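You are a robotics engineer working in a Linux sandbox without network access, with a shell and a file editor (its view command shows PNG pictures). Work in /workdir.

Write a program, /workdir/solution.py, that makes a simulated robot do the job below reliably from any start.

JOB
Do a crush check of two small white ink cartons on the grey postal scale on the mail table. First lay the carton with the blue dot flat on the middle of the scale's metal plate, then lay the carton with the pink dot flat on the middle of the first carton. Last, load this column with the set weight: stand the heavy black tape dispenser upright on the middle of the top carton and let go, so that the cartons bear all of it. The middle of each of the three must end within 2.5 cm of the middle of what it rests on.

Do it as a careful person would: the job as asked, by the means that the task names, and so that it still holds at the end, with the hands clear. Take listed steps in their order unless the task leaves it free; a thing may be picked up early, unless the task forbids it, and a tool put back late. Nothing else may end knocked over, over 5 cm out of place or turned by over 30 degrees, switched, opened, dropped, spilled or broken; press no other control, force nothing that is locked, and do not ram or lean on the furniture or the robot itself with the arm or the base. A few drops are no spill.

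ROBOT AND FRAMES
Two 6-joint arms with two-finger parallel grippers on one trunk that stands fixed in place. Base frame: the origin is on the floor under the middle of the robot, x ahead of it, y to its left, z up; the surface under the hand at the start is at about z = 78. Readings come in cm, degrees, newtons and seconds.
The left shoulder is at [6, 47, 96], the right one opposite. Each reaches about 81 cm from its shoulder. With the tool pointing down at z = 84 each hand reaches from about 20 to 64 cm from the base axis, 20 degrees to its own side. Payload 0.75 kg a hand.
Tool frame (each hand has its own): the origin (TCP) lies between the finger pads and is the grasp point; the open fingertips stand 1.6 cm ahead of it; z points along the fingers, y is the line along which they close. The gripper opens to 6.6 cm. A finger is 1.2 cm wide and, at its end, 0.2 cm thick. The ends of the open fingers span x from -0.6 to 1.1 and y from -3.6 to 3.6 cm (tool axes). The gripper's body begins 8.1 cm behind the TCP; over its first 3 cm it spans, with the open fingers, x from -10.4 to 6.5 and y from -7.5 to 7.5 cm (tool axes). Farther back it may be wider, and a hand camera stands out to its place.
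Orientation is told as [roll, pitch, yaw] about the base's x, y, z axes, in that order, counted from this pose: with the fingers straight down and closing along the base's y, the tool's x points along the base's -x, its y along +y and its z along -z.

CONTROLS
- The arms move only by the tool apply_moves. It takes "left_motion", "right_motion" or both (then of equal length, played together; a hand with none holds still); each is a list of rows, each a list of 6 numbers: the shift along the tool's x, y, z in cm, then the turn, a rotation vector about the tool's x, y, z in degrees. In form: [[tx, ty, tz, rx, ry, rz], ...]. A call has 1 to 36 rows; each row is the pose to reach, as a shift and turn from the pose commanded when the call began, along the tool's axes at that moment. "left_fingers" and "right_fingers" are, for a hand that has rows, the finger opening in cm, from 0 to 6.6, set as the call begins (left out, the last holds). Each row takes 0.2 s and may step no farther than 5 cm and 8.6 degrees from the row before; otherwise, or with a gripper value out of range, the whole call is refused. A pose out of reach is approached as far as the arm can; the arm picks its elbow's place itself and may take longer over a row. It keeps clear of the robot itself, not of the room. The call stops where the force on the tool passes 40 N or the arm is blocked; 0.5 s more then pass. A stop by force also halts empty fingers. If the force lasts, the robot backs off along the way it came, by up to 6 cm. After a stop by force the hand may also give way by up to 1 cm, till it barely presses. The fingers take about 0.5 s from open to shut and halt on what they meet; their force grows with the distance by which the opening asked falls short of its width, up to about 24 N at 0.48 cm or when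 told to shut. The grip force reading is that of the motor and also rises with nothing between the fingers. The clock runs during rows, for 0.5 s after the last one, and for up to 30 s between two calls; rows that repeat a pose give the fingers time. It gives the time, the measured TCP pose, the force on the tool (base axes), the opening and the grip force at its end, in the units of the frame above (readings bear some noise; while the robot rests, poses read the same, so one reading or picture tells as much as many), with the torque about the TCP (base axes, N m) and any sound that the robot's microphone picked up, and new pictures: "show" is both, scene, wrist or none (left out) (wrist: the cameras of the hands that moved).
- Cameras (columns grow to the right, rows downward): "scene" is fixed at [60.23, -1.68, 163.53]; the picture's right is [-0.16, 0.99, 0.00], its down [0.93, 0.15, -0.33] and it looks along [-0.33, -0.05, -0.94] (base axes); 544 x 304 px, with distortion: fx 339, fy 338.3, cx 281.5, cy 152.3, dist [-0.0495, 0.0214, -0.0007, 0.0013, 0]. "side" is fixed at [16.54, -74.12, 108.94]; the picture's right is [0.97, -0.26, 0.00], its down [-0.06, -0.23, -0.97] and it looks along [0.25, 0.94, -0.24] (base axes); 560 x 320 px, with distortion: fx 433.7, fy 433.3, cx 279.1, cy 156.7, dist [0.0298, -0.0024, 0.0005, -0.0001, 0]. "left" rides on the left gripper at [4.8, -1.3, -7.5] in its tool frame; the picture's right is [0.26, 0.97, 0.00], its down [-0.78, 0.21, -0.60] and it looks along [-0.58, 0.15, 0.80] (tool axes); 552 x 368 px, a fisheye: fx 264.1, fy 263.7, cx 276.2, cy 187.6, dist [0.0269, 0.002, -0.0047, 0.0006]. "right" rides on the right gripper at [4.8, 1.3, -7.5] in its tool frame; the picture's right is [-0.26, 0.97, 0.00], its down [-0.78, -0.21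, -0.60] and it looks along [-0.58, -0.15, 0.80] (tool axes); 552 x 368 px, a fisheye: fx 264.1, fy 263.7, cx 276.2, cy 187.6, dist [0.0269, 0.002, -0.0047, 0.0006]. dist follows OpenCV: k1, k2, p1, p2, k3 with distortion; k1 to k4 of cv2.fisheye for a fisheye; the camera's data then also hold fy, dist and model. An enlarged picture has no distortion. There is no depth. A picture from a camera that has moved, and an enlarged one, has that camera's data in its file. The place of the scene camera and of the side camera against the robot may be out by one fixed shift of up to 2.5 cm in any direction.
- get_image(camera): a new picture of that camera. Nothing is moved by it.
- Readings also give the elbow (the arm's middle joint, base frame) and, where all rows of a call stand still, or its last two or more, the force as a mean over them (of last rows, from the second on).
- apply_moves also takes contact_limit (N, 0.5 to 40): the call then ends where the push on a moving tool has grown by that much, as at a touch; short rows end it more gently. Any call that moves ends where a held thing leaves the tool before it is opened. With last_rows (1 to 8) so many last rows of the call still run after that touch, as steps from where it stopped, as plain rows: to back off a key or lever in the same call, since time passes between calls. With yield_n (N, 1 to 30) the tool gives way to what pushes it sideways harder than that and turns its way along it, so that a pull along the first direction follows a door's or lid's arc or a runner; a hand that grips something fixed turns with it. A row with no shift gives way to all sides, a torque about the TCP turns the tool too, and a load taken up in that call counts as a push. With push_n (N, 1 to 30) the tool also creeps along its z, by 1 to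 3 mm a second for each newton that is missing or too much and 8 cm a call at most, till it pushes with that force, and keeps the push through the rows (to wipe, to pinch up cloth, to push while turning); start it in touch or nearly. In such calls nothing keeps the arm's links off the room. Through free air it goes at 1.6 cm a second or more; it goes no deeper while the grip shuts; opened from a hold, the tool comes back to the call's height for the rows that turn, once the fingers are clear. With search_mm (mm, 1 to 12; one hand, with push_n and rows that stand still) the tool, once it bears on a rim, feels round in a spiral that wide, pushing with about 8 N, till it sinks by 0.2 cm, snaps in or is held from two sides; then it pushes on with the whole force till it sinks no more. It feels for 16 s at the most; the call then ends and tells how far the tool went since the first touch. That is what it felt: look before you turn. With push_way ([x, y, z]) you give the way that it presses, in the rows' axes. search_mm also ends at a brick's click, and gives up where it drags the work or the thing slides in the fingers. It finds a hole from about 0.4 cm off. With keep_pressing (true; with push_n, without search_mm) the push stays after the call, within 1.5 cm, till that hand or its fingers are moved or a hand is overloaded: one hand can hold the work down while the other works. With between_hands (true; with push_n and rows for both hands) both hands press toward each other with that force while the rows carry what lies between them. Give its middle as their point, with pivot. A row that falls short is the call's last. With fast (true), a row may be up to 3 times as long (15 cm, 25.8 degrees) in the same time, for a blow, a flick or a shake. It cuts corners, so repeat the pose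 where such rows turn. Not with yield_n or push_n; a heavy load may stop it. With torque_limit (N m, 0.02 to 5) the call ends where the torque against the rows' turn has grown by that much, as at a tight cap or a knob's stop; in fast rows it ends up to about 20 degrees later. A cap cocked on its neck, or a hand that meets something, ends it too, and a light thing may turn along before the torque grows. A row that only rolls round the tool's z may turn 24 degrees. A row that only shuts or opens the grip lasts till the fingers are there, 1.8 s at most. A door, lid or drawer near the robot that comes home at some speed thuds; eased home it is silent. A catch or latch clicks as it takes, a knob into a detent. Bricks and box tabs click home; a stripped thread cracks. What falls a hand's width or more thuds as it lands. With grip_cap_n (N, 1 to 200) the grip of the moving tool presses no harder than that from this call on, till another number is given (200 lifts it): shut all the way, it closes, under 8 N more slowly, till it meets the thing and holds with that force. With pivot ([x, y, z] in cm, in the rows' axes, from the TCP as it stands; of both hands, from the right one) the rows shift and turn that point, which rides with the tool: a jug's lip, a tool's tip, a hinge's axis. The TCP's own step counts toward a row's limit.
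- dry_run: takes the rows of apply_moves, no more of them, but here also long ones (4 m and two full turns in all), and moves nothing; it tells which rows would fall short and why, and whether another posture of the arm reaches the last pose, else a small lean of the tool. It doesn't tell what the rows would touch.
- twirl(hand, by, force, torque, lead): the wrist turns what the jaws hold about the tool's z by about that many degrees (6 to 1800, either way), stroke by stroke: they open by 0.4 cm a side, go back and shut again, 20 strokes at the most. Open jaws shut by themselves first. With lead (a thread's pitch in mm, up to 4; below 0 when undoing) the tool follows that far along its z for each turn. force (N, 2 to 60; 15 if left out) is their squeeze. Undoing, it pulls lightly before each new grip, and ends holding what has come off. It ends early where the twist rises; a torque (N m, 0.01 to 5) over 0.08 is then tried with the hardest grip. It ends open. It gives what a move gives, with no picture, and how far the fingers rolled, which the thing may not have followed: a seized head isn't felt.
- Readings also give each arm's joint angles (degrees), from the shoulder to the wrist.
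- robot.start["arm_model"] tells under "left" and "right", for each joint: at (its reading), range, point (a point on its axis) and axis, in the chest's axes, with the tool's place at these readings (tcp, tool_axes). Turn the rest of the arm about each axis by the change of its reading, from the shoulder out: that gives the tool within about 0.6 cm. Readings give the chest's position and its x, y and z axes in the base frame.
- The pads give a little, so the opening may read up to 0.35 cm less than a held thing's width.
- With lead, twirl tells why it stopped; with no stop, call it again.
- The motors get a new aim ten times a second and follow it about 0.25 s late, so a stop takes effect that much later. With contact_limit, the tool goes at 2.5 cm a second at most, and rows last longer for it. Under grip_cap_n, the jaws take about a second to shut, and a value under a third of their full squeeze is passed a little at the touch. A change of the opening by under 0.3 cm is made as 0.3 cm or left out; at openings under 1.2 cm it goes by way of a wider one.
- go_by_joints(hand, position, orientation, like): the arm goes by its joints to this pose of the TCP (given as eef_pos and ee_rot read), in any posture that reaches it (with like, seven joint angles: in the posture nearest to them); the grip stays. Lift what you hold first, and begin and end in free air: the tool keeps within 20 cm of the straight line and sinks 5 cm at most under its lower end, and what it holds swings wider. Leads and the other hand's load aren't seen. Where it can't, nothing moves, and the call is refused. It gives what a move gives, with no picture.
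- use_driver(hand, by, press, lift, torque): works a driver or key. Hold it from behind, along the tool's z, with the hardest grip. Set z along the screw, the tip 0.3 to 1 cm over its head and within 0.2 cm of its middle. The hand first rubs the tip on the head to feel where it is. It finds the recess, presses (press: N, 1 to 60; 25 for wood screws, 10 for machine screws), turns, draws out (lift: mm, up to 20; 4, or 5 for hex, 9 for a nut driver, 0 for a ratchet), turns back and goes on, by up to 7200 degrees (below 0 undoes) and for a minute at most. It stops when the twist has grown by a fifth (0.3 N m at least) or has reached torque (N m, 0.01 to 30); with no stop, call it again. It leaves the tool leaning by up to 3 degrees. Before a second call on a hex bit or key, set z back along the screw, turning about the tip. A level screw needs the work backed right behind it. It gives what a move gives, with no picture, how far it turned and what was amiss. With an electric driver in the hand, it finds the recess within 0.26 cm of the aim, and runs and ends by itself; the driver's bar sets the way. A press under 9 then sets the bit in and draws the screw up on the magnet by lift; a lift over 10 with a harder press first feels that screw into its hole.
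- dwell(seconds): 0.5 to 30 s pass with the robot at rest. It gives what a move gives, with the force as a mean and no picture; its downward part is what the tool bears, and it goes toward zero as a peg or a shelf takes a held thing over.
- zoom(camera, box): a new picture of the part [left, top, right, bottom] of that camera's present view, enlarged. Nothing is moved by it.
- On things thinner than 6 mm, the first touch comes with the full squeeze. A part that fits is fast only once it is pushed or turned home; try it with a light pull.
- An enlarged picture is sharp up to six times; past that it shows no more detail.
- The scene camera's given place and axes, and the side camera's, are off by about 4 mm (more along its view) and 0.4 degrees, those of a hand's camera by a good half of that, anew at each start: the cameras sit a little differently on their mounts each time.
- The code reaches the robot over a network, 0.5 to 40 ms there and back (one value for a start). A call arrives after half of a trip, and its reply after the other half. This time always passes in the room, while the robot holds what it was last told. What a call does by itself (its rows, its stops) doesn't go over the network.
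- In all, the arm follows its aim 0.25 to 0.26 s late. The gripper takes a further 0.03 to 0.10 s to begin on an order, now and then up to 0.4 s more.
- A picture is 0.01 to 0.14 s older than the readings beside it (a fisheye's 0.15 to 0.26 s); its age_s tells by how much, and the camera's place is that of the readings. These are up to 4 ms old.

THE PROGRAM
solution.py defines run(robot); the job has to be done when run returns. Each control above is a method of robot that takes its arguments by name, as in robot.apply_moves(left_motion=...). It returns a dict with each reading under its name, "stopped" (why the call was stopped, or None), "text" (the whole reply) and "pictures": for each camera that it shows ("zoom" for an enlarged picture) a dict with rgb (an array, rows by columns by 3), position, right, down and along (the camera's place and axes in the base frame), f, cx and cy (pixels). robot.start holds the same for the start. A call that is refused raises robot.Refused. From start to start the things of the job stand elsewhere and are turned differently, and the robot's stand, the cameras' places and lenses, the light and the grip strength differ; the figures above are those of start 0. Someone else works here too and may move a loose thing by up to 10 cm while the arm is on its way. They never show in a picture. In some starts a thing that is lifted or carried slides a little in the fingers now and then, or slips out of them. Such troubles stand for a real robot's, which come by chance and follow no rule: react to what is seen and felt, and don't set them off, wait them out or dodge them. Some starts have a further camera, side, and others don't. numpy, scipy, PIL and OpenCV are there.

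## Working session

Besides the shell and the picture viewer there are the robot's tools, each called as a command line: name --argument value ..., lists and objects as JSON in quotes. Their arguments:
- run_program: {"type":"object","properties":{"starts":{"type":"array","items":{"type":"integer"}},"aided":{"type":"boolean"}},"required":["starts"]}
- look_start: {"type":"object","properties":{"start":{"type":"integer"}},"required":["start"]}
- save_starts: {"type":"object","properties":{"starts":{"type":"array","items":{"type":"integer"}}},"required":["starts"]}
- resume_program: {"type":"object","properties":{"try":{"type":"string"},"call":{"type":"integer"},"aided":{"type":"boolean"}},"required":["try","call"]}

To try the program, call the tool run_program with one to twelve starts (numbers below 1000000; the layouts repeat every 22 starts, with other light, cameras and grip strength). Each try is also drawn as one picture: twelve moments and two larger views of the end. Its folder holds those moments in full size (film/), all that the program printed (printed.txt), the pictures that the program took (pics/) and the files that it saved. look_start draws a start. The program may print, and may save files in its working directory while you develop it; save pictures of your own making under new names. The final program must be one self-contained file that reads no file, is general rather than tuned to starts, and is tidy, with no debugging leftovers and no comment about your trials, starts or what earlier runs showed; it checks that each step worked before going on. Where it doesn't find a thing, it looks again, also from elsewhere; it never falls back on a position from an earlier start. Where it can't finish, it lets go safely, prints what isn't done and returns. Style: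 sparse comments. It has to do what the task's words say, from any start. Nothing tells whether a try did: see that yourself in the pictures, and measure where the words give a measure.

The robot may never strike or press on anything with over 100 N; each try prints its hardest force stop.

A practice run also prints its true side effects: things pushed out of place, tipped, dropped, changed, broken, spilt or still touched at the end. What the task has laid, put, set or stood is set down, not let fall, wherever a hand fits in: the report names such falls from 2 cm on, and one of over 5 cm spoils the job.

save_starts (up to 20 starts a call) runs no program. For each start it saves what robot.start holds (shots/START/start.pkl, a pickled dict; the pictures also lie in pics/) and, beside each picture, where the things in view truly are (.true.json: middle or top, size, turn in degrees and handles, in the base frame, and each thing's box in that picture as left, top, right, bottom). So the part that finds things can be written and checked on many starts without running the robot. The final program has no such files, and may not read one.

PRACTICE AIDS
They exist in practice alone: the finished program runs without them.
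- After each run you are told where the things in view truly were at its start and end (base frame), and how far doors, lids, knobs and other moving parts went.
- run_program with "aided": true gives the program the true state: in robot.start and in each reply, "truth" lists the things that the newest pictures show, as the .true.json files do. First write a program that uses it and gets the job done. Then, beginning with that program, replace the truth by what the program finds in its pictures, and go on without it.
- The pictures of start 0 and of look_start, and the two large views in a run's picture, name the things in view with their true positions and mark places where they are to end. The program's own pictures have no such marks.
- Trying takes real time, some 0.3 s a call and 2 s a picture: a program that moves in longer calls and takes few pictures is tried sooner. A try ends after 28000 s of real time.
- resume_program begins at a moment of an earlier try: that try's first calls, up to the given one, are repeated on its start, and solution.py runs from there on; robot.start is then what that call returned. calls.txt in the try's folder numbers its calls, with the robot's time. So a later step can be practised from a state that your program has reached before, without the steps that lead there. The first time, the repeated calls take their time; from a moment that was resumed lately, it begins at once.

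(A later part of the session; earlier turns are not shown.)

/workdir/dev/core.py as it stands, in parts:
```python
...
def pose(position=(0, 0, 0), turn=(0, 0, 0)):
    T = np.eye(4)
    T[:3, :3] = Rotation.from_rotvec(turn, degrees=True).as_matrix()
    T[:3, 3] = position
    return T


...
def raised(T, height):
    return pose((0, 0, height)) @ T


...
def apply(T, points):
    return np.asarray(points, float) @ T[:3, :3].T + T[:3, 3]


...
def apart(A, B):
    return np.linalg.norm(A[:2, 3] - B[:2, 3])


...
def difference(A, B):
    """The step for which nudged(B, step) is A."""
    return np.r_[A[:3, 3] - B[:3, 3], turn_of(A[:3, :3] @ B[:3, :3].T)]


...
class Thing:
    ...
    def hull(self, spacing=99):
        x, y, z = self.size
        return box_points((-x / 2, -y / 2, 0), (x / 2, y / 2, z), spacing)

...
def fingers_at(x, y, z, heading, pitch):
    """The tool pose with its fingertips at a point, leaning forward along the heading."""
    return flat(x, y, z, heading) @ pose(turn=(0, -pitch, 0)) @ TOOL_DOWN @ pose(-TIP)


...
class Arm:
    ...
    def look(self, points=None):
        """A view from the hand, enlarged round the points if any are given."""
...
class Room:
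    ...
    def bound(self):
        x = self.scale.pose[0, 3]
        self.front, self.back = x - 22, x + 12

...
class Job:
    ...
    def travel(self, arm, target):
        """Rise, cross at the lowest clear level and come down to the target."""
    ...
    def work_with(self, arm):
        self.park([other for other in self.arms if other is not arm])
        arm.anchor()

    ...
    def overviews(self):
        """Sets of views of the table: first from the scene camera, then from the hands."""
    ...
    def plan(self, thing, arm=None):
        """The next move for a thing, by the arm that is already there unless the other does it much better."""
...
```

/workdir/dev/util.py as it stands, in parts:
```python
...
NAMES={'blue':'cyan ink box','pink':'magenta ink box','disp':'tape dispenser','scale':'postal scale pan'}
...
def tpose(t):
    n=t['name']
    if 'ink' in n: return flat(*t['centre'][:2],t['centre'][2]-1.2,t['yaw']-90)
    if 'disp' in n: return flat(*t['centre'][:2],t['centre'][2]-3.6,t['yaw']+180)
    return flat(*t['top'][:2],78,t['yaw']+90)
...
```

resume_program --try "runs/008_start1" --call 165 --aided true

```text
start 1: the program ran to its end; ended at 377 s after 19 calls; force stops 0; side effects: desk tape is still touched; picture: runs/009_start1/film.png
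truly, at the start (base frame, cm): cyan ink box middle [39.9, -10.4, 79.2], turned 90.0 degrees; postal scale pan top [51.0, 17.0, 82.4], turned -90.0 degrees; magenta ink box middle [47.9, 0.1, 79.2], turned 90.0 degrees; tape dispenser middle [37.1, -21.3, 81.6], turned -180.0 degrees; postal scale unit switch middle [38.8, 10.0, 81.5], turned to -7.0 degrees (shut -7.0, open 7.0); disc duplicator check button middle [64.7, -17.3, 95.5], slid to -0.0 (shut 0.0, open 0.2); postal scale tare button middle [38.8, 22.2, 81.3], slid to -0.0 (shut 0.0, open 0.2); disc duplicator copy button middle [64.7, -14.0, 95.5], slid to -0.0 (shut 0.0, open 0.2); blunt pencil middle [52.0, -30.2, 78.4], turned -93.0 degrees; postal scale power button middle [38.8, 24.8, 81.3], slid to -0.0 (shut 0.0, open 0.2); blunt pencil middle [55.0, -30.2, 78.4], turned -84.0 degrees; scale pan middle [51.0, 17.0, 82.1], slid to 0.05 (shut -0.1, open 0.7); postal scale middle [48.0, 17.0, 79.5], turned -90.0 degrees; disc duplicator power switch middle [69.0, -17.0, 98.5], turned to -7.0 degrees (shut -7.0, open 7.0); duplicator master tray middle [70.7, -11.0, 87.3], slid to 0.0 (shut 0.0, open 14.5); duplicator copy tray middle [70.7, -11.0, 80.5], slid to 0.0 (shut 0.0, open 14.5)
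truly, at the end (base frame, cm): cyan ink box middle [50.8, 16.3, 83.5], turned -123.0 degrees; postal scale pan top [51.0, 17.0, 82.3], turned -90.0 degrees; magenta ink box middle [50.9, 16.3, 85.9], turned 57.0 degrees; tape dispenser middle [36.8, -11.9, 86.4], turned 180.0 degrees; postal scale unit switch middle [38.8, 10.0, 81.5], turned to -7.0 degrees (shut -7.0, open 7.0); blunt pencil middle [52.0, -30.2, 78.4], turned -93.0 degrees; mail table far left drawer middle [48.3, -2.3, 65.6], slid to 0.0 (shut 0.0, open 35.2); blunt pencil middle [55.0, -30.2, 78.4], turned -84.0 degrees; disc duplicator copy button middle [64.7, -14.0, 95.5], slid to -0.0 (shut 0.0, open 0.2); disc duplicator check button middle [64.7, -17.3, 95.5], slid to -0.0 (shut 0.0, open 0.2); postal scale middle [48.0, 17.0, 79.5], turned -90.0 degrees; scale pan middle [51.0, 17.0, 82.0], slid to 0.07 (shut -0.1, open 0.7); duplicator master tray middle [70.7, -11.0, 87.3], slid to 0.0 (shut 0.0, open 14.5); disc duplicator power switch middle [69.0, -17.0, 98.5], turned to -7.0 degrees (shut -7.0, open 7.0); duplicator copy tray middle [70.7, -11.0, 80.5], slid to 0.0 (shut 0.0, open 14.5); postal scale power button middle [38.8, 24.8, 81.3], slid to -0.0 (shut 0.0, open 0.2)
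truly, parts that move: postal scale unit switch turns from -7 (shut) to 7 (open) degrees: -7 at the start, -7 to -7 on the way, -7 at the end; disc duplicator check button slides from 0 (shut) to 2 (open) mm: -0 at the start, -0 to -0 on the way, -0 at the end; postal scale tare button slides from 0 (shut) to 2 (open) mm: -0 at the start, -0 to -0 on the way, -0 at the end; disc duplicator copy button slides from 0 (shut) to 2 (open) mm: -0 at the start, -0 to -0 on the way, -0 at the end; postal scale power button slides from 0 (shut) to 2 (open) mm: -0 at the start, -0 to -0 on the way, -0 at the end; scale pan slides from -1 (shut) to 7 (open) mm: 0.5 at the start, 0.5 to 2.6 on the way, 0.7 at the end; disc duplicator power switch turns from -7 (shut) to 7 (open) degrees: -7 at the start, -7 to -7 on the way, -7 at the end; duplicator master tray slides from 0 (shut) to 145 (open) mm: 0 at the start, 0 to 0 on the way, 0 at the end
['stopped', 'text', 'time', 'left_eef_pos', 'left_ee_rot', 'left_ft_force', 'left_mean force', 'left_moment', 'left_opening', 'left_grip_force', 'left_joint angles', 'left_elbow', 'right_eef_pos', 'right_ee_rot', 'right_ft_force', 'right_mean force', 'right_moment', 'right_opening', 'right_grip_force', 'right_joint angles', 'right_elbow', "right joints allow a turn about the tool's z of", 'chest position', 'chest axes', 'truth', 'pictures', 'arm_model']
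360.5 [37.29, -20.69, 81.14] [0.2, 2.5, 10.2] 5.78 33.0 None ([37.1, -21.3, 81.6], 0) 1.1s
1.6s 361.5 [37.23, -20.74, 81.16] [1.9, 1.8, -5.7] 5.78 33.8 None ([37.1, -21.3, 81.6], 0) 0.9s
1.6s 362.4 [36.78, -21.18, 81.22] [4.1, 3.8, -13.9] 5.78 33.2 None ([36.6, -21.8, 81.7], 1) 0.9s
1.8s 363.6 [36.69, -21.36, 82.24] [-1.3, -3.8, -14.2] 5.78 32.8 None ([36.4, -22.0, 81.6], 0) 0.9s
1.5s 364.5 [36.56, -21.59, 82.62] [0.0, -0.7, -18.1] 5.78 32.9 None ([36.2, -22.2, 82.0], 1) 0.9s
1.5s 365.5 [36.59, -21.54, 83.54] [-0.5, -0.8, -17.4] 5.78 33.2 None ([36.2, -22.2, 82.9], 1) 1.0s
1.6s 366.4 [36.63, -21.5, 84.59] [-0.4, -1.5, -18.0] 5.78 32.8 None ([36.3, -22.1, 84.0], 1) 1.0s
1.5s 367.4 [36.68, -21.48, 85.62] [-1.2, -0.7, -17.3] 5.78 33.4 None ([36.3, -22.1, 85.0], 1) 0.9s
7.9s 371.9 [36.96, -11.32, 87.32] [-10.8, -15.8, -5.9] 5.78 33.2 None ([36.7, -12.0, 86.4], 2) 1.0s
377.5 [36.98, -11.2, 87.36] [-6.6, -10.9, -5.4] 5.78 32.8 None ([36.8, -11.9, 86.4], 2) 1.1s
```

```bash
cd /workdir; cat > dev/collect.py <<'E'
from util import *
import time
TN={'blue carton':'blue','pink carton':'pink','tape dispenser':'disp','scale':'scale'}
def pack(v): 
    v=copy.copy(v); v.rgb=v.rgb.astype(np.float16); return v
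def run(robot):
    t0=time.time(); job=Job(robot); room=job.room; out=[]; G={}
    def upd():
        for t in job.link.now.get('truth',[]):
            for k,n in NAMES.items():
                if t['name']==n: G[k]=tpose(t)
    upd()
    def keep(kind,v,arm=None,target=None): upd(); out.append(dict(kind=kind,view=pack(v),truth=dict(G),tool=arm and arm.tool,side=arm and arm.side,target=target))
    views,_=next(job.overviews())
    for v in views: keep('scene',v)
    for th in room.things: th.pose=G[TN[th.name]]
    room.bound(); L,R=job.arms; job.stacker=L
    try:
        job.travel(L,room.scale.pose@fingers_at(-13,0,17,0,0)); keep('plate',L.look(),L,'scale')
        job.travel(L,fingers_at(36,0,101,-20,0)); keep('over',L.look(),L)
        moves=sorted([job.plan(th) for th in room.layers],key=lambda m:m.arm.side)
        for m in moves:
            arm,th=m.arm,m.thing; job.work_with(arm)
            job.travel(arm,raised(th.pose@m.grip,th.look_height+5)); keep('hover',arm.look(),arm,TN[th.name])
            if apart(G[TN[th.name]],th.pose)>1: print('MOVED',th.name,difference(G[TN[th.name]],th.pose)); th.pose=G[TN[th.name]]; continue
            job.travel(arm,raised(th.pose@m.grip,th.look_height+1)); keep('close',arm.look(apply(th.pose,th.hull())),arm,TN[th.name])
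            if apart(G[TN[th.name]],th.pose)>1: print('MOVED late',th.name,difference(G[TN[th.name]],th.pose))
        job.work_with(R); job.travel(R,fingers_at(38,-20,101,20,0)); keep('over',R.look(),R)
    except Setback as e: print(e)
    pickle.dump(out,open('data.pkl','wb')); print(f'{time.time()-t0:.0f}s')
E
cat > solution.py <<'E'
import sys
sys.path.insert(0,'/workdir/dev')
from collect import run
E
```

```text
(no output)
```

run_program --starts '[2,4,6,11,12,17,19,31,34,37]' --aided true

```text
start 2: the program ran to its end; ended at 45 s after 26 calls; force stops 0; side effects: none; picture: runs/010_start2/film.png
truly, at the start (base frame, cm): cyan ink box middle [33.7, -7.9, 79.2], turned 90.0 degrees; postal scale pan top [51.0, 17.0, 82.4], turned -90.0 degrees; magenta ink box middle [56.2, 2.2, 79.2], turned 90.0 degrees; tape dispenser middle [39.2, -20.2, 81.6], turned -180.0 degrees; postal scale unit switch middle [38.8, 10.0, 81.5], turned to -7.0 degrees (shut -7.0, open 7.0); postal scale tare button middle [38.8, 22.2, 81.3], slid to -0.0 (shut 0.0, open 0.2); postal scale power button middle [38.8, 24.8, 81.3], slid to -0.0 (shut 0.0, open 0.2); scale pan middle [51.0, 17.0, 82.1], slid to 0.05 (shut -0.1, open 0.7); postal scale middle [48.0, 17.0, 79.5], turned -90.0 degrees; disc duplicator copy button middle [64.7, -14.0, 95.5], slid to -0.0 (shut 0.0, open 0.2); disc duplicator check button middle [64.7, -17.3, 95.5], slid to -0.0 (shut 0.0, open 0.2); blunt pencil middle [52.0, -30.2, 78.4], turned -93.0 degrees; label printer print button middle [71.6, 18.0, 86.8], slid to -0.0 (shut 0.0, open 0.2); disc duplicator power switch middle [69.0, -17.0, 98.5], turned to -7.0 degrees (shut -7.0, open 7.0); mail table far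 left drawer middle [48.3, -2.3, 65.6], slid to 0.0 (shut 0.0, open 35.2)
truly, at the end (base frame, cm): cyan ink box middle [33.7, -7.9, 79.2], turned 90.0 degrees; postal scale pan top [51.0, 17.0, 82.4], turned -90.0 degrees; magenta ink box middle [47.5, 0.3, 79.2], turned 95.0 degrees; tape dispenser middle [39.2, -20.2, 81.6], turned -180.0 degrees; disc duplicator check button middle [64.7, -17.3, 95.5], slid to -0.0 (shut 0.0, open 0.2); disc duplicator copy button middle [64.7, -14.0, 95.5], slid to -0.0 (shut 0.0, open 0.2); blunt pencil middle [52.0, -30.2, 78.4], turned -93.0 degrees; disc duplicator power switch middle [69.0, -17.0, 98.5], turned to -7.0 degrees (shut -7.0, open 7.0); blunt pencil middle [55.0, -30.2, 78.4], turned -84.0 degrees; postal scale power button middle [38.8, 24.8, 81.3], slid to -0.0 (shut 0.0, open 0.2); postal scale tare button middle [38.8, 22.2, 81.3], slid to -0.0 (shut 0.0, open 0.2); postal scale unit switch middle [38.8, 10.0, 81.5], turned to -7.0 degrees (shut -7.0, open 7.0); duplicator master tray middle [70.7, -11.0, 87.3], slid to 0.0 (shut 0.0, open 14.5); duplicator copy tray middle [70.7, -11.0, 80.5], slid to 0.0 (shut 0.0, open 14.5); disc duplicator middle [75.5, -11.0, 88.0], turned -90.0 degrees; coaster heat press power switch middle [55.5, -49.0, 80.1], turned to -7.0 degrees (shut -7.0, open 7.0)
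truly, parts that move: postal scale unit switch turns from -7 (shut) to 7 (open) degrees: -7 at the start, -7 to -7 on the way, -7 at the end; postal scale tare button slides from 0 (shut) to 2 (open) mm: -0 at the start, -0 to -0 on the way, -0 at the end; postal scale power button slides from 0 (shut) to 2 (open) mm: -0 at the start, -0 to -0 on the way, -0 at the end; scale pan slides from -1 (shut) to 7 (open) mm: 0.5 at the start, 0.5 to 0.5 on the way, 0.5 at the end; disc duplicator copy button slides from 0 (shut) to 2 (open) mm: -0 at the start, -0 to -0 on the way, -0 at the end; disc duplicator check button slides from 0 (shut) to 2 (open) mm: -0 at the start, -0 to -0 on the way, -0 at the end; label printer print button slides from 0 (shut) to 2 (open) mm: -0 at the start, -0 to -0 on the way, -0 at the end; disc duplicator power switch turns from -7 (shut) to 7 (open) degrees: -7 at the start, -7 to -7 on the way, -7 at the end
MOVED late pink carton [-2.9 -0.6  0.   0.   0.   1. ]
91s

start 4: the program ran to its end; ended at 43 s after 26 calls; force stops 0; side effects: none; picture: runs/010_start4/film.png
truly, at the start (base frame, cm): cyan ink box middle [33.5, 0.7, 79.2], turned 90.0 degrees; postal scale pan top [51.0, 22.0, 82.4], turned -90.0 degrees; magenta ink box middle [51.6, 0.6, 79.2], turned 90.0 degrees; tape dispenser middle [54.5, -9.1, 81.6], turned -180.0 degrees; postal scale unit switch middle [38.8, 15.0, 81.5], turned to -7.0 degrees (shut -7.0, open 7.0); postal scale tare button middle [38.8, 27.2, 81.3], slid to -0.0 (shut 0.0, open 0.2); scale pan middle [51.0, 22.0, 82.1], slid to 0.05 (shut -0.1, open 0.7); postal scale middle [48.0, 22.0, 79.5], turned -90.0 degrees; postal scale power button middle [38.8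, 29.8, 81.3], slid to -0.0 (shut 0.0, open 0.2); blunt pencil middle [52.0, -25.2, 78.4], turned -93.0 degrees; disc duplicator check button middle [64.7, -12.3, 95.5], slid to -0.0 (shut 0.0, open 0.2); disc duplicator copy button middle [64.7, -9.0, 95.5], slid to -0.0 (shut 0.0, open 0.2); blunt pencil middle [55.0, -25.2, 78.4], turned -84.0 degrees; mail table far left drawer middle [48.3, 2.7, 65.6], slid to 0.0 (shut 0.0, open 35.2); label printer print button middle [71.6, 23.0, 86.8], slid to -0.0 (shut 0.0, open 0.2); disc duplicator power switch middle [69.0, -12.0, 98.5], turned to -7.0 degrees (shut -7.0, open 7.0)
truly, at the end (base frame, cm): cyan ink box middle [33.5, 0.7, 79.2], turned 90.0 degrees; postal scale pan top [51.0, 22.0, 82.4], turned -90.0 degrees; magenta ink box middle [51.6, 0.6, 79.2], turned 90.0 degrees; tape dispenser middle [54.5, -9.1, 81.6], turned -180.0 degrees; blunt pencil middle [52.0, -25.2, 78.4], turned -93.0 degrees; disc duplicator check button middle [64.7, -12.3, 95.5], slid to -0.0 (shut 0.0, open 0.2); blunt pencil middle [55.0, -25.2, 78.4], turned -84.0 degrees; disc duplicator copy button middle [64.7, -9.0, 95.5], slid to -0.0 (shut 0.0, open 0.2); postal scale power button middle [38.8, 29.8, 81.3], slid to -0.0 (shut 0.0, open 0.2); disc duplicator power switch middle [69.0, -12.0, 98.5], turned to -7.0 degrees (shut -7.0, open 7.0); postal scale tare button middle [38.8, 27.2, 81.3], slid to -0.0 (shut 0.0, open 0.2); coaster heat press power switch middle [55.5, -44.0, 80.1], turned to -7.0 degrees (shut -7.0, open 7.0); duplicator master tray middle [70.7, -6.0, 87.3], slid to 0.0 (shut 0.0, open 14.5); coaster with transfer middle [40.0, -51.0, 78.2], turned -85.0 degrees; postal scale unit switch middle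 [38.8, 15.0, 81.5], turned to -7.0 degrees (shut -7.0, open 7.0); postal scale middle [48.0, 22.0, 79.5], turned -90.0 degrees
truly, parts that move: postal scale unit switch turns from -7 (shut) to 7 (open) degrees: -7 at the start, -7 to -7 on the way, -7 at the end; postal scale tare button slides from 0 (shut) to 2 (open) mm: -0 at the start, -0 to -0 on the way, -0 at the end; scale pan slides from -1 (shut) to 7 (open) mm: 0.5 at the start, 0.5 to 0.5 on the way, 0.5 at the end; postal scale power button slides from 0 (shut) to 2 (open) mm: -0 at the start, -0 to -0 on the way, -0 at the end; disc duplicator check button slides from 0 (shut) to 2 (open) mm: -0 at the start, -0 to -0 on the way, -0 at the end; disc duplicator copy button slides from 0 (shut) to 2 (open) mm: -0 at the start, -0 to -0 on the way, -0 at the end; mail table far left drawer slides from 0 (shut) to 352 (open) mm: 0 at the start, 0 to 0 on the way, 0 at the end; label printer print button slides from 0 (shut) to 2 (open) mm: -0 at the start, -0 to -0 on the way, -0 at the end
65s

start 6: the program ran to its end; ended at 39 s after 26 calls; force stops 0; side effects: none; picture: runs/010_start6/film.png
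truly, at the start (base frame, cm): cyan ink box middle [38.0, -10.5, 79.2], turned 90.0 degrees; postal scale pan top [51.0, 12.0, 82.4], turned -90.0 degrees; magenta ink box middle [43.0, -3.2, 79.2], turned 90.0 degrees; tape dispenser middle [36.4, -21.7, 81.6], turned -180.0 degrees; postal scale unit switch middle [38.8, 5.0, 81.5], turned to -7.0 degrees (shut -7.0, open 7.0); postal scale tare button middle [38.8, 17.2, 81.3], slid to -0.0 (shut 0.0, open 0.2); postal scale power button middle [38.8, 19.8, 81.3], slid to -0.0 (shut 0.0, open 0.2); disc duplicator check button middle [64.7, -22.3, 95.5], slid to -0.0 (shut 0.0, open 0.2); disc duplicator copy button middle [64.7, -19.0, 95.5], slid to -0.0 (shut 0.0, open 0.2); blunt pencil middle [52.0, -35.2, 78.4], turned -93.0 degrees; blunt pencil middle [55.0, -35.2, 78.4], turned -84.0 degrees; disc duplicator power switch middle [69.0, -22.0, 98.5], turned to -7.0 degrees (shut -7.0, open 7.0); scale pan middle [51.0, 12.0, 82.1], slid to 0.05 (shut -0.1, open 0.7); postal scale middle [48.0, 12.0, 79.5], turned -90.0 degrees; duplicator master tray middle [70.7, -16.0, 87.3], slid to 0.0 (shut 0.0, open 14.5); coaster heat press power switch middle [55.5, -54.0, 80.1], turned to -7.0 degrees (shut -7.0, open 7.0)
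truly, at the end (base frame, cm): cyan ink box middle [38.0, -10.5, 79.2], turned 90.0 degrees; postal scale pan top [51.0, 12.0, 82.4], turned -90.0 degrees; magenta ink box middle [43.0, -3.2, 79.2], turned 90.0 degrees; tape dispenser middle [36.4, -21.7, 81.6], turned -180.0 degrees; disc duplicator copy button middle [64.7, -19.0, 95.5], slid to -0.0 (shut 0.0, open 0.2); disc duplicator check button middle [64.7, -22.3, 95.5], slid to -0.0 (shut 0.0, open 0.2); disc duplicator power switch middle [69.0, -22.0, 98.5], turned to -7.0 degrees (shut -7.0, open 7.0); blunt pencil middle [52.0, -35.2, 78.4], turned -93.0 degrees; postal scale unit switch middle [38.8, 5.0, 81.5], turned to -7.0 degrees (shut -7.0, open 7.0); blunt pencil middle [55.0, -35.2, 78.4], turned -84.0 degrees; duplicator master tray middle [70.7, -16.0, 87.3], slid to 0.0 (shut 0.0, open 14.5); postal scale power button middle [38.8, 19.8, 81.3], slid to -0.0 (shut 0.0, open 0.2); postal scale tare button middle [38.8, 17.2, 81.3], slid to -0.0 (shut 0.0, open 0.2); duplicator copy tray middle [70.7, -16.0, 80.5], slid to 0.0 (shut 0.0, open 14.5); disc duplicator middle [75.5, -16.0, 88.0], turned -90.0 degrees; scale pan middle [51.0, 12.0, 82.1], slid to 0.05 (shut -0.1, open 0.7)
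truly, parts that move: postal scale unit switch turns from -7 (shut) to 7 (open) degrees: -7 at the start, -7 to -7 on the way, -7 at the end; postal scale tare button slides from 0 (shut) to 2 (open) mm: -0 at the start, -0 to -0 on the way, -0 at the end; postal scale power button slides from 0 (shut) to 2 (open) mm: -0 at the start, -0 to -0 on the way, -0 at the end; disc duplicator check button slides from 0 (shut) to 2 (open) mm: -0 at the start, -0 to -0 on the way, -0 at the end; disc duplicator copy button slides from 0 (shut) to 2 (open) mm: -0 at the start, -0 to -0 on the way, -0 at the end; disc duplicator power switch turns from -7 (shut) to 7 (open) degrees: -7 at the start, -7 to -7 on the way, -7 at the end; scale pan slides from -1 (shut) to 7 (open) mm: 0.5 at the start, 0.5 to 0.5 on the way, 0.5 at the end; duplicator master tray slides from 0 (shut) to 145 (open) mm: 0 at the start, 0 to 0 on the way, 0 at the end
78s

start 11: the program ran to its end; ended at 43 s after 26 calls; force stops 0; side effects: none; picture: runs/010_start11/film.png
truly, at the start (base frame, cm): cyan ink box middle [33.6, -14.5, 79.2], turned 90.0 degrees; postal scale pan top [51.0, 17.0, 82.4], turned -90.0 degrees; magenta ink box middle [50.9, 0.9, 79.2], turned 90.0 degrees; tape dispenser middle [39.3, -25.4, 81.6], turned -180.0 degrees; postal scale unit switch middle [38.8, 10.0, 81.5], turned to -7.0 degrees (shut -7.0, open 7.0); postal scale tare button middle [38.8, 22.2, 81.3], slid to -0.0 (shut 0.0, open 0.2); disc duplicator check button middle [64.7, -17.3, 95.5], slid to -0.0 (shut 0.0, open 0.2); disc duplicator copy button middle [64.7, -14.0, 95.5], slid to -0.0 (shut 0.0, open 0.2); postal scale power button middle [38.8, 24.8, 81.3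], slid to -0.0 (shut 0.0, open 0.2); blunt pencil middle [52.0, -30.2, 78.4], turned -93.0 degrees; scale pan middle [51.0, 17.0, 82.1], slid to 0.05 (shut -0.1, open 0.7); postal scale middle [48.0, 17.0, 79.5], turned -90.0 degrees; blunt pencil middle [55.0, -30.2, 78.4], turned -84.0 degrees; disc duplicator power switch middle [69.0, -17.0, 98.5], turned to -7.0 degrees (shut -7.0, open 7.0); duplicator master tray middle [70.7, -11.0, 87.3], slid to 0.0 (shut 0.0, open 14.5); duplicator copy tray middle [70.7, -11.0, 80.5], slid to 0.0 (shut 0.0, open 14.5)
truly, at the end (base frame, cm): cyan ink box middle [33.6, -14.5, 79.2], turned 90.0 degrees; postal scale pan top [51.0, 17.0, 82.4], turned -90.0 degrees; magenta ink box middle [50.9, 0.9, 79.2], turned 90.0 degrees; tape dispenser middle [39.3, -25.4, 81.6], turned -180.0 degrees; disc duplicator check button middle [64.7, -17.3, 95.5], slid to -0.0 (shut 0.0, open 0.2); disc duplicator copy button middle [64.7, -14.0, 95.5], slid to -0.0 (shut 0.0, open 0.2); blunt pencil middle [52.0, -30.2, 78.4], turned -93.0 degrees; blunt pencil middle [55.0, -30.2, 78.4], turned -84.0 degrees; disc duplicator power switch middle [69.0, -17.0, 98.5], turned to -7.0 degrees (shut -7.0, open 7.0); postal scale power button middle [38.8, 24.8, 81.3], slid to -0.0 (shut 0.0, open 0.2); postal scale tare button middle [38.8, 22.2, 81.3], slid to -0.0 (shut 0.0, open 0.2); duplicator master tray middle [70.7, -11.0, 87.3], slid to 0.0 (shut 0.0, open 14.5); postal scale unit switch middle [38.8, 10.0, 81.5], turned to -7.0 degrees (shut -7.0, open 7.0); duplicator copy tray middle [70.7, -11.0, 80.5], slid to 0.0 (shut 0.0, open 14.5); coaster heat press power switch middle [55.5, -49.0, 80.1], turned to -7.0 degrees (shut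 -7.0, open 7.0); disc duplicator middle [75.5, -11.0, 88.0], turned -90.0 degrees
truly, parts that move: postal scale unit switch turns from -7 (shut) to 7 (open) degrees: -7 at the start, -7 to -7 on the way, -7 at the end; postal scale tare button slides from 0 (shut) to 2 (open) mm: -0 at the start, -0 to -0 on the way, -0 at the end; disc duplicator check button slides from 0 (shut) to 2 (open) mm: -0 at the start, -0 to -0 on the way, -0 at the end; disc duplicator copy button slides from 0 (shut) to 2 (open) mm: -0 at the start, -0 to -0 on the way, -0 at the end; postal scale power button slides from 0 (shut) to 2 (open) mm: -0 at the start, -0 to -0 on the way, -0 at the end; scale pan slides from -1 (shut) to 7 (open) mm: 0.5 at the start, 0.5 to 0.5 on the way, 0.5 at the end; disc duplicator power switch turns from -7 (shut) to 7 (open) degrees: -7 at the start, -7 to -7 on the way, -7 at the end; duplicator master tray slides from 0 (shut) to 145 (open) mm: 0 at the start, 0 to 0 on the way, 0 at the end
67s

start 12: the program ran to its end; ended at 42 s after 26 calls; force stops 0; side effects: none; picture: runs/010_start12/film.png
truly, at the start (base frame, cm): cyan ink box middle [32.9, -1.9, 79.2], turned 90.0 degrees; postal scale pan top [51.0, 17.0, 82.4], turned -90.0 degrees; magenta ink box middle [46.4, 1.2, 79.2], turned 90.0 degrees; tape dispenser middle [44.4, -12.9, 81.6], turned -180.0 degrees; postal scale unit switch middle [38.8, 10.0, 81.5], turned to -7.0 degrees (shut -7.0, open 7.0); postal scale tare button middle [38.8, 22.2, 81.3], slid to -0.0 (shut 0.0, open 0.2); postal scale power button middle [38.8, 24.8, 81.3], slid to -0.0 (shut 0.0, open 0.2); scale pan middle [51.0, 17.0, 82.1], slid to 0.05 (shut -0.1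, open 0.7); postal scale middle [48.0, 17.0, 79.5], turned -90.0 degrees; disc duplicator check button middle [64.7, -17.3, 95.5], slid to -0.0 (shut 0.0, open 0.2); disc duplicator copy button middle [64.7, -14.0, 95.5], slid to -0.0 (shut 0.0, open 0.2); blunt pencil middle [52.0, -30.2, 78.4], turned -93.0 degrees; blunt pencil middle [55.0, -30.2, 78.4], turned -84.0 degrees; disc duplicator power switch middle [69.0, -17.0, 98.5], turned to -7.0 degrees (shut -7.0, open 7.0); duplicator master tray middle [70.7, -11.0, 87.3], slid to 0.0 (shut 0.0, open 14.5); duplicator copy tray middle [70.7, -11.0, 80.5], slid to 0.0 (shut 0.0, open 14.5)
truly, at the end (base frame, cm): cyan ink box middle [32.9, -1.9, 79.2], turned 90.0 degrees; postal scale pan top [51.0, 17.0, 82.4], turned -90.0 degrees; magenta ink box middle [46.4, 1.2, 79.2], turned 90.0 degrees; tape dispenser middle [44.4, -12.9, 81.6], turned -180.0 degrees; disc duplicator check button middle [64.7, -17.3, 95.5], slid to -0.0 (shut 0.0, open 0.2); disc duplicator copy button middle [64.7, -14.0, 95.5], slid to -0.0 (shut 0.0, open 0.2); blunt pencil middle [52.0, -30.2, 78.4], turned -93.0 degrees; blunt pencil middle [55.0, -30.2, 78.4], turned -84.0 degrees; disc duplicator power switch middle [69.0, -17.0, 98.5], turned to -7.0 degrees (shut -7.0, open 7.0); postal scale power button middle [38.8, 24.8, 81.3], slid to -0.0 (shut 0.0, open 0.2); postal scale tare button middle [38.8, 22.2, 81.3], slid to -0.0 (shut 0.0, open 0.2); postal scale unit switch middle [38.8, 10.0, 81.5], turned to -7.0 degrees (shut -7.0, open 7.0); duplicator master tray middle [70.7, -11.0, 87.3], slid to 0.0 (shut 0.0, open 14.5); duplicator copy tray middle [70.7, -11.0, 80.5], slid to 0.0 (shut 0.0, open 14.5); coaster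 heat press power switch middle [55.5, -49.0, 80.1], turned to -7.0 degrees (shut -7.0, open 7.0); disc duplicator middle [75.5, -11.0, 88.0], turned -90.0 degrees
truly, parts that move: postal scale unit switch turns from -7 (shut) to 7 (open) degrees: -7 at the start, -7 to -7 on the way, -7 at the end; postal scale tare button slides from 0 (shut) to 2 (open) mm: -0 at the start, -0 to -0 on the way, -0 at the end; postal scale power button slides from 0 (shut) to 2 (open) mm: -0 at the start, -0 to -0 on the way, -0 at the end; scale pan slides from -1 (shut) to 7 (open) mm: 0.5 at the start, 0.5 to 0.5 on the way, 0.5 at the end; disc duplicator check button slides from 0 (shut) to 2 (open) mm: -0 at the start, -0 to -0 on the way, -0 at the end; disc duplicator copy button slides from 0 (shut) to 2 (open) mm: -0 at the start, -0 to -0 on the way, -0 at the end; disc duplicator power switch turns from -7 (shut) to 7 (open) degrees: -7 at the start, -7 to -7 on the way, -7 at the end; duplicator master tray slides from 0 (shut) to 145 (open) mm: 0 at the start, 0 to 0 on the way, 0 at the end
63s

start 17: the program ran to its end; ended at 42 s after 24 calls; force stops 0; side effects: none; picture: runs/010_start17/film.png
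truly, at the start (base frame, cm): cyan ink box middle [43.8, -8.9, 79.2], turned 90.0 degrees; postal scale pan top [51.0, 12.0, 82.4], turned -90.0 degrees; magenta ink box middle [58.3, -17.4, 79.2], turned 90.0 degrees; tape dispenser middle [36.9, -30.4, 81.6], turned -180.0 degrees; postal scale unit switch middle [38.8, 5.0, 81.5], turned to -7.0 degrees (shut -7.0, open 7.0); postal scale tare button middle [38.8, 17.2, 81.3], slid to -0.0 (shut 0.0, open 0.2); postal scale power button middle [38.8, 19.8, 81.3], slid to -0.0 (shut 0.0, open 0.2); postal scale middle [48.0, 12.0, 79.5], turned -90.0 degrees; scale pan middle [51.0, 12.0, 82.1], slid to 0.05 (shut -0.1, open 0.7); disc duplicator check button middle [64.7, -22.3, 95.5], slid to -0.0 (shut 0.0, open 0.2); disc duplicator copy button middle [64.7, -19.0, 95.5], slid to -0.0 (shut 0.0, open 0.2); blunt pencil middle [52.0, -35.2, 78.4], turned -93.0 degrees; disc duplicator power switch middle [69.0, -22.0, 98.5], turned to -7.0 degrees (shut -7.0, open 7.0); blunt pencil middle [55.0, -35.2, 78.4], turned -84.0 degrees; mail table far left drawer middle [48.3, -7.3, 65.6], slid to 0.0 (shut 0.0, open 35.2); label printer print button middle [71.6, 13.0, 86.8], slid to -0.0 (shut 0.0, open 0.2)
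truly, at the end (base frame, cm): cyan ink box middle [38.9, -3.2, 79.2], turned 92.0 degrees; postal scale pan top [51.0, 12.0, 82.4], turned -90.0 degrees; magenta ink box middle [58.3, -17.4, 79.2], turned 90.0 degrees; tape dispenser middle [36.9, -30.4, 81.6], turned -180.0 degrees; disc duplicator copy button middle [64.7, -19.0, 95.5], slid to -0.0 (shut 0.0, open 0.2); disc duplicator check button middle [64.7, -22.3, 95.5], slid to -0.0 (shut 0.0, open 0.2); disc duplicator power switch middle [69.0, -22.0, 98.5], turned to -7.0 degrees (shut -7.0, open 7.0); blunt pencil middle [52.0, -35.2, 78.4], turned -93.0 degrees; postal scale unit switch middle [38.8, 5.0, 81.5], turned to -7.0 degrees (shut -7.0, open 7.0); blunt pencil middle [55.0, -35.2, 78.4], turned -84.0 degrees; duplicator master tray middle [70.7, -16.0, 87.3], slid to 0.0 (shut 0.0, open 14.5); postal scale power button middle [38.8, 19.8, 81.3], slid to -0.0 (shut 0.0, open 0.2); postal scale tare button middle [38.8, 17.2, 81.3], slid to -0.0 (shut 0.0, open 0.2); duplicator copy tray middle [70.7, -16.0, 80.5], slid to 0.0 (shut 0.0, open 14.5); scale pan middle [51.0, 12.0, 82.1], slid to 0.05 (shut -0.1, open 0.7); disc duplicator middle [75.5, -16.0, 88.0], turned -90.0 degrees
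truly, parts that move: postal scale unit switch turns from -7 (shut) to 7 (open) degrees: -7 at the start, -7 to -7 on the way, -7 at the end; postal scale tare button slides from 0 (shut) to 2 (open) mm: -0 at the start, -0 to -0 on the way, -0 at the end; postal scale power button slides from 0 (shut) to 2 (open) mm: -0 at the start, -0 to -0 on the way, -0 at the end; scale pan slides from -1 (shut) to 7 (open) mm: 0.5 at the start, 0.5 to 0.5 on the way, 0.5 at the end; disc duplicator check button slides from 0 (shut) to 2 (open) mm: -0 at the start, -0 to -0 on the way, -0 at the end; disc duplicator copy button slides from 0 (shut) to 2 (open) mm: -0 at the start, -0 to -0 on the way, -0 at the end; disc duplicator power switch turns from -7 (shut) to 7 (open) degrees: -7 at the start, -7 to -7 on the way, -7 at the end; mail table far left drawer slides from 0 (shut) to 352 (open) mm: 0 at the start, 0 to 0 on the way, 0 at the end
MOVED late blue carton [-3.9  4.5  0.   0.   0.   2. ]
MOVED blue carton [-4.9  5.7  0.   0.   0.   2. ]
80s

start 19: the program ran to its end; ended at 44 s after 26 calls; force stops 0; side effects: none; picture: runs/010_start19/film.png
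truly, at the start (base frame, cm): cyan ink box middle [32.8, -13.1, 79.2], turned 90.0 degrees; postal scale pan top [51.0, 12.0, 82.4], turned -90.0 degrees; magenta ink box middle [55.5, -6.2, 79.2], turned 90.0 degrees; tape dispenser middle [39.5, -32.5, 81.6], turned -180.0 degrees; postal scale unit switch middle [38.8, 5.0, 81.5], turned to -7.0 degrees (shut -7.0, open 7.0); postal scale tare button middle [38.8, 17.2, 81.3], slid to -0.0 (shut 0.0, open 0.2); postal scale power button middle [38.8, 19.8, 81.3], slid to -0.0 (shut 0.0, open 0.2); postal scale middle [48.0, 12.0, 79.5], turned -90.0 degrees; scale pan middle [51.0, 12.0, 82.1], slid to 0.05 (shut -0.1, open 0.7); disc duplicator check button middle [64.7, -22.3, 95.5], slid to -0.0 (shut 0.0, open 0.2); disc duplicator copy button middle [64.7, -19.0, 95.5], slid to -0.0 (shut 0.0, open 0.2); mail table far left drawer middle [48.3, -7.2, 65.6], slid to 0.0 (shut 0.0, open 35.2); disc duplicator power switch middle [69.0, -22.0, 98.5], turned to -7.0 degrees (shut -7.0, open 7.0); blunt pencil middle [52.0, -35.2, 78.4], turned -93.0 degrees; blunt pencil middle [55.0, -35.2, 78.4], turned -84.0 degrees; label printer print button middle [71.6, 13.0, 86.8], slid to -0.0 (shut 0.0, open 0.2)
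truly, at the end (base frame, cm): cyan ink box middle [32.8, -13.1, 79.2], turned 90.0 degrees; postal scale pan top [51.0, 12.0, 82.4], turned -90.0 degrees; magenta ink box middle [55.5, -6.2, 79.2], turned 90.0 degrees; tape dispenser middle [39.5, -32.5, 81.6], turned -180.0 degrees; disc duplicator copy button middle [64.7, -19.0, 95.5], slid to -0.0 (shut 0.0, open 0.2); disc duplicator check button middle [64.7, -22.3, 95.5], slid to -0.0 (shut 0.0, open 0.2); disc duplicator power switch middle [69.0, -22.0, 98.5], turned to -7.0 degrees (shut -7.0, open 7.0); blunt pencil middle [52.0, -35.2, 78.4], turned -93.0 degrees; postal scale unit switch middle [38.8, 5.0, 81.5], turned to -7.0 degrees (shut -7.0, open 7.0); blunt pencil middle [55.0, -35.2, 78.4], turned -84.0 degrees; duplicator master tray middle [70.7, -16.0, 87.3], slid to 0.0 (shut 0.0, open 14.5); postal scale power button middle [38.8, 19.8, 81.3], slid to -0.0 (shut 0.0, open 0.2); postal scale tare button middle [38.8, 17.2, 81.3], slid to -0.0 (shut 0.0, open 0.2); duplicator copy tray middle [70.7, -16.0, 80.5], slid to 0.0 (shut 0.0, open 14.5); disc duplicator middle [75.5, -16.0, 88.0], turned -90.0 degrees; scale pan middle [51.0, 12.0, 82.1], slid to 0.05 (shut -0.1, open 0.7)
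truly, parts that move: postal scale unit switch turns from -7 (shut) to 7 (open) degrees: -7 at the start, -7 to -7 on the way, -7 at the end; postal scale tare button slides from 0 (shut) to 2 (open) mm: -0 at the start, -0 to -0 on the way, -0 at the end; postal scale power button slides from 0 (shut) to 2 (open) mm: -0 at the start, -0 to -0 on the way, -0 at the end; scale pan slides from -1 (shut) to 7 (open) mm: 0.5 at the start, 0.5 to 0.5 on the way, 0.5 at the end; disc duplicator check button slides from 0 (shut) to 2 (open) mm: -0 at the start, -0 to -0 on the way, -0 at the end; disc duplicator copy button slides from 0 (shut) to 2 (open) mm: -0 at the start, -0 to -0 on the way, -0 at the end; mail table far left drawer slides from 0 (shut) to 352 (open) mm: 0 at the start, 0 to 0 on the way, 0 at the end; disc duplicator power switch turns from -7 (shut) to 7 (open) degrees: -7 at the start, -7 to -7 on the way, -7 at the end
84s

start 31: the program ran to its end; ended at 44 s after 26 calls; force stops 0; side effects: none; picture: runs/010_start31/film.png
truly, at the start (base frame, cm): cyan ink box middle [45.2, -1.1, 79.2], turned 90.0 degrees; postal scale pan top [51.0, 17.0, 82.4], turned -90.0 degrees; magenta ink box middle [56.4, -11.6, 79.2], turned 90.0 degrees; tape dispenser middle [36.4, -9.9, 81.6], turned -180.0 degrees; postal scale unit switch middle [38.8, 10.0, 81.5], turned to -7.0 degrees (shut -7.0, open 7.0); postal scale tare button middle [38.8, 22.2, 81.3], slid to -0.0 (shut 0.0, open 0.2); postal scale power button middle [38.8, 24.8, 81.3], slid to -0.0 (shut 0.0, open 0.2); disc duplicator copy button middle [64.7, -14.0, 95.5], slid to -0.0 (shut 0.0, open 0.2); disc duplicator check button middle [64.7, -17.3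, 95.5], slid to -0.0 (shut 0.0, open 0.2); blunt pencil middle [52.0, -30.2, 78.4], turned -93.0 degrees; postal scale middle [48.0, 17.0, 79.5], turned -90.0 degrees; scale pan middle [51.0, 17.0, 82.1], slid to 0.05 (shut -0.1, open 0.7); blunt pencil middle [55.0, -30.2, 78.4], turned -84.0 degrees; disc duplicator power switch middle [69.0, -17.0, 98.5], turned to -7.0 degrees (shut -7.0, open 7.0); mail table far left drawer middle [48.3, -2.3, 65.6], slid to 0.0 (shut 0.0, open 35.2); duplicator master tray middle [70.7, -11.0, 87.3], slid to 0.0 (shut 0.0, open 14.5)
truly, at the end (base frame, cm): cyan ink box middle [45.2, -1.1, 79.2], turned 90.0 degrees; postal scale pan top [51.0, 17.0, 82.4], turned -90.0 degrees; magenta ink box middle [56.4, -11.6, 79.2], turned 90.0 degrees; tape dispenser middle [36.4, -9.9, 81.6], turned -180.0 degrees; disc duplicator check button middle [64.7, -17.3, 95.5], slid to -0.0 (shut 0.0, open 0.2); disc duplicator copy button middle [64.7, -14.0, 95.5], slid to -0.0 (shut 0.0, open 0.2); blunt pencil middle [52.0, -30.2, 78.4], turned -93.0 degrees; blunt pencil middle [55.0, -30.2, 78.4], turned -84.0 degrees; disc duplicator power switch middle [69.0, -17.0, 98.5], turned to -7.0 degrees (shut -7.0, open 7.0); postal scale power button middle [38.8, 24.8, 81.3], slid to -0.0 (shut 0.0, open 0.2); postal scale tare button middle [38.8, 22.2, 81.3], slid to -0.0 (shut 0.0, open 0.2); postal scale unit switch middle [38.8, 10.0, 81.5], turned to -7.0 degrees (shut -7.0, open 7.0); duplicator master tray middle [70.7, -11.0, 87.3], slid to 0.0 (shut 0.0, open 14.5); duplicator copy tray middle [70.7, -11.0, 80.5], slid to 0.0 (shut 0.0, open 14.5); disc duplicator middle [75.5, -11.0, 88.0], turned -90.0 degrees; coaster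 heat press power switch middle [55.5, -49.0, 80.1], turned to -7.0 degrees (shut -7.0, open 7.0)
truly, parts that move: postal scale unit switch turns from -7 (shut) to 7 (open) degrees: -7 at the start, -7 to -7 on the way, -7 at the end; postal scale tare button slides from 0 (shut) to 2 (open) mm: -0 at the start, -0 to -0 on the way, -0 at the end; postal scale power button slides from 0 (shut) to 2 (open) mm: -0 at the start, -0 to -0 on the way, -0 at the end; disc duplicator copy button slides from 0 (shut) to 2 (open) mm: -0 at the start, -0 to -0 on the way, -0 at the end; disc duplicator check button slides from 0 (shut) to 2 (open) mm: -0 at the start, -0 to -0 on the way, -0 at the end; scale pan slides from -1 (shut) to 7 (open) mm: 0.5 at the start, 0.5 to 0.5 on the way, 0.5 at the end; disc duplicator power switch turns from -7 (shut) to 7 (open) degrees: -7 at the start, -7 to -7 on the way, -7 at the end; mail table far left drawer slides from 0 (shut) to 352 (open) mm: 0 at the start, 0 to 0 on the way, 0 at the end
64s

start 34: the program ran to its end; ended at 42 s after 26 calls; force stops 0; side effects: none; picture: runs/010_start34/film.png
truly, at the start (base frame, cm): cyan ink box middle [32.9, -1.9, 79.2], turned 90.0 degrees; postal scale pan top [51.0, 17.0, 82.4], turned -90.0 degrees; magenta ink box middle [46.4, 1.2, 79.2], turned 90.0 degrees; tape dispenser middle [44.4, -12.9, 81.6], turned -180.0 degrees; postal scale tare button middle [38.8, 22.2, 81.3], slid to -0.0 (shut 0.0, open 0.2); postal scale power button middle [38.8, 24.8, 81.3], slid to -0.0 (shut 0.0, open 0.2); postal scale unit switch middle [38.8, 10.0, 81.5], turned to -7.0 degrees (shut -7.0, open 7.0); scale pan middle [51.0, 17.0, 82.1], slid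 to 0.05 (shut -0.1, open 0.7); postal scale middle [48.0, 17.0, 79.5], turned -90.0 degrees; disc duplicator copy button middle [64.7, -14.0, 95.5], slid to -0.0 (shut 0.0, open 0.2); disc duplicator check button middle [64.7, -17.3, 95.5], slid to -0.0 (shut 0.0, open 0.2); blunt pencil middle [52.0, -30.2, 78.4], turned -93.0 degrees; disc duplicator power switch middle [69.0, -17.0, 98.5], turned to -7.0 degrees (shut -7.0, open 7.0); label printer print button middle [71.6, 18.0, 86.8], slid to -0.0 (shut 0.0, open 0.2); label printer power switch middle [71.6, 25.8, 87.0], turned to -7.0 degrees (shut -7.0, open 7.0); blunt pencil middle [55.0, -30.2, 78.4], turned -84.0 degrees
truly, at the end (base frame, cm): cyan ink box middle [32.9, -1.9, 79.2], turned 90.0 degrees; postal scale pan top [51.0, 17.0, 82.4], turned -90.0 degrees; magenta ink box middle [46.4, 1.2, 79.2], turned 90.0 degrees; tape dispenser middle [44.4, -12.9, 81.6], turned -180.0 degrees; disc duplicator check button middle [64.7, -17.3, 95.5], slid to -0.0 (shut 0.0, open 0.2); disc duplicator copy button middle [64.7, -14.0, 95.5], slid to -0.0 (shut 0.0, open 0.2); blunt pencil middle [52.0, -30.2, 78.4], turned -93.0 degrees; blunt pencil middle [55.0, -30.2, 78.4], turned -84.0 degrees; disc duplicator power switch middle [69.0, -17.0, 98.5], turned to -7.0 degrees (shut -7.0, open 7.0); postal scale power button middle [38.8, 24.8, 81.3], slid to -0.0 (shut 0.0, open 0.2); postal scale tare button middle [38.8, 22.2, 81.3], slid to -0.0 (shut 0.0, open 0.2); postal scale unit switch middle [38.8, 10.0, 81.5], turned to -7.0 degrees (shut -7.0, open 7.0); duplicator master tray middle [70.7, -11.0, 87.3], slid to 0.0 (shut 0.0, open 14.5); coaster heat press power switch middle [55.5, -49.0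, 80.1], turned to -7.0 degrees (shut -7.0, open 7.0); duplicator copy tray middle [70.7, -11.0, 80.5], slid to 0.0 (shut 0.0, open 14.5); disc duplicator middle [75.5, -11.0, 88.0], turned -90.0 degrees
truly, parts that move: postal scale tare button slides from 0 (shut) to 2 (open) mm: -0 at the start, -0 to -0 on the way, -0 at the end; postal scale power button slides from 0 (shut) to 2 (open) mm: -0 at the start, -0 to -0 on the way, -0 at the end; postal scale unit switch turns from -7 (shut) to 7 (open) degrees: -7 at the start, -7 to -7 on the way, -7 at the end; scale pan slides from -1 (shut) to 7 (open) mm: 0.5 at the start, 0.5 to 0.5 on the way, 0.5 at the end; disc duplicator copy button slides from 0 (shut) to 2 (open) mm: -0 at the start, -0 to -0 on the way, -0 at the end; disc duplicator check button slides from 0 (shut) to 2 (open) mm: -0 at the start, -0 to -0 on the way, -0 at the end; disc duplicator power switch turns from -7 (shut) to 7 (open) degrees: -7 at the start, -7 to -7 on the way, -7 at the end; label printer print button slides from 0 (shut) to 2 (open) mm: -0 at the start, -0 to -0 on the way, -0 at the end
70s

start 37: the program ran to its end; ended at 41 s after 24 calls; force stops 0; side effects: none; picture: runs/010_start37/film.png
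truly, at the start (base frame, cm): cyan ink box middle [33.9, -16.1, 79.2], turned 90.0 degrees; postal scale pan top [51.0, 12.0, 82.4], turned -90.0 degrees; magenta ink box middle [50.5, -9.3, 79.2], turned 90.0 degrees; tape dispenser middle [41.6, -23.8, 81.6], turned -180.0 degrees; postal scale unit switch middle [38.8, 5.0, 81.5], turned to -7.0 degrees (shut -7.0, open 7.0); postal scale tare button middle [38.8, 17.2, 81.3], slid to -0.0 (shut 0.0, open 0.2); postal scale power button middle [38.8, 19.8, 81.3], slid to -0.0 (shut 0.0, open 0.2); disc duplicator check button middle [64.7, -22.3, 95.5], slid to -0.0 (shut 0.0, open 0.2); disc duplicator copy button middle [64.7, -19.0, 95.5], slid to -0.0 (shut 0.0, open 0.2); blunt pencil middle [52.0, -35.2, 78.4], turned -93.0 degrees; postal scale middle [48.0, 12.0, 79.5], turned -90.0 degrees; scale pan middle [51.0, 12.0, 82.1], slid to 0.05 (shut -0.1, open 0.7); blunt pencil middle [55.0, -35.2, 78.4], turned -84.0 degrees; disc duplicator power switch middle [69.0, -22.0, 98.5], turned to -7.0 degrees (shut -7.0, open 7.0); duplicator master tray middle [70.7, -16.0, 87.3], slid to 0.0 (shut 0.0, open 14.5); mail table far left drawer middle [48.3, -7.3, 65.6], slid to 0.0 (shut 0.0, open 35.2)
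truly, at the end (base frame, cm): cyan ink box middle [37.2, -7.8, 79.2], turned 86.0 degrees; postal scale pan top [51.0, 12.0, 82.4], turned -90.0 degrees; magenta ink box middle [50.5, -9.3, 79.2], turned 90.0 degrees; tape dispenser middle [41.6, -23.8, 81.6], turned -180.0 degrees; disc duplicator copy button middle [64.7, -19.0, 95.5], slid to -0.0 (shut 0.0, open 0.2); disc duplicator check button middle [64.7, -22.3, 95.5], slid to -0.0 (shut 0.0, open 0.2); disc duplicator power switch middle [69.0, -22.0, 98.5], turned to -7.0 degrees (shut -7.0, open 7.0); blunt pencil middle [52.0, -35.2, 78.4], turned -93.0 degrees; postal scale unit switch middle [38.8, 5.0, 81.5], turned to -7.0 degrees (shut -7.0, open 7.0); blunt pencil middle [55.0, -35.2, 78.4], turned -84.0 degrees; duplicator master tray middle [70.7, -16.0, 87.3], slid to 0.0 (shut 0.0, open 14.5); postal scale power button middle [38.8, 19.8, 81.3], slid to -0.0 (shut 0.0, open 0.2); postal scale tare button middle [38.8, 17.2, 81.3], slid to -0.0 (shut 0.0, open 0.2); duplicator copy tray middle [70.7, -16.0, 80.5], slid to 0.0 (shut 0.0, open 14.5); disc duplicator middle [75.5, -16.0, 88.0], turned -90.0 degrees; scale pan middle [51.0, 12.0, 82.1], slid to 0.05 (shut -0.1, open 0.7)
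truly, parts that move: postal scale unit switch turns from -7 (shut) to 7 (open) degrees: -7 at the start, -7 to -7 on the way, -7 at the end; postal scale tare button slides from 0 (shut) to 2 (open) mm: -0 at the start, -0 to -0 on the way, -0 at the end; postal scale power button slides from 0 (shut) to 2 (open) mm: -0 at the start, -0 to -0 on the way, -0 at the end; disc duplicator check button slides from 0 (shut) to 2 (open) mm: -0 at the start, -0 to -0 on the way, -0 at the end; disc duplicator copy button slides from 0 (shut) to 2 (open) mm: -0 at the start, -0 to -0 on the way, -0 at the end; scale pan slides from -1 (shut) to 7 (open) mm: 0.5 at the start, 0.5 to 0.5 on the way, 0.5 at the end; disc duplicator power switch turns from -7 (shut) to 7 (open) degrees: -7 at the start, -7 to -7 on the way, -7 at the end; duplicator master tray slides from 0 (shut) to 145 (open) mm: 0 at the start, 0 to 0 on the way, 0 at the end
MOVED late blue carton [ 2.3  5.7  0.   0.   0.  -4. ]
MOVED blue carton [ 3.3  8.3  0.   0.   0.  -4. ]
72s
```

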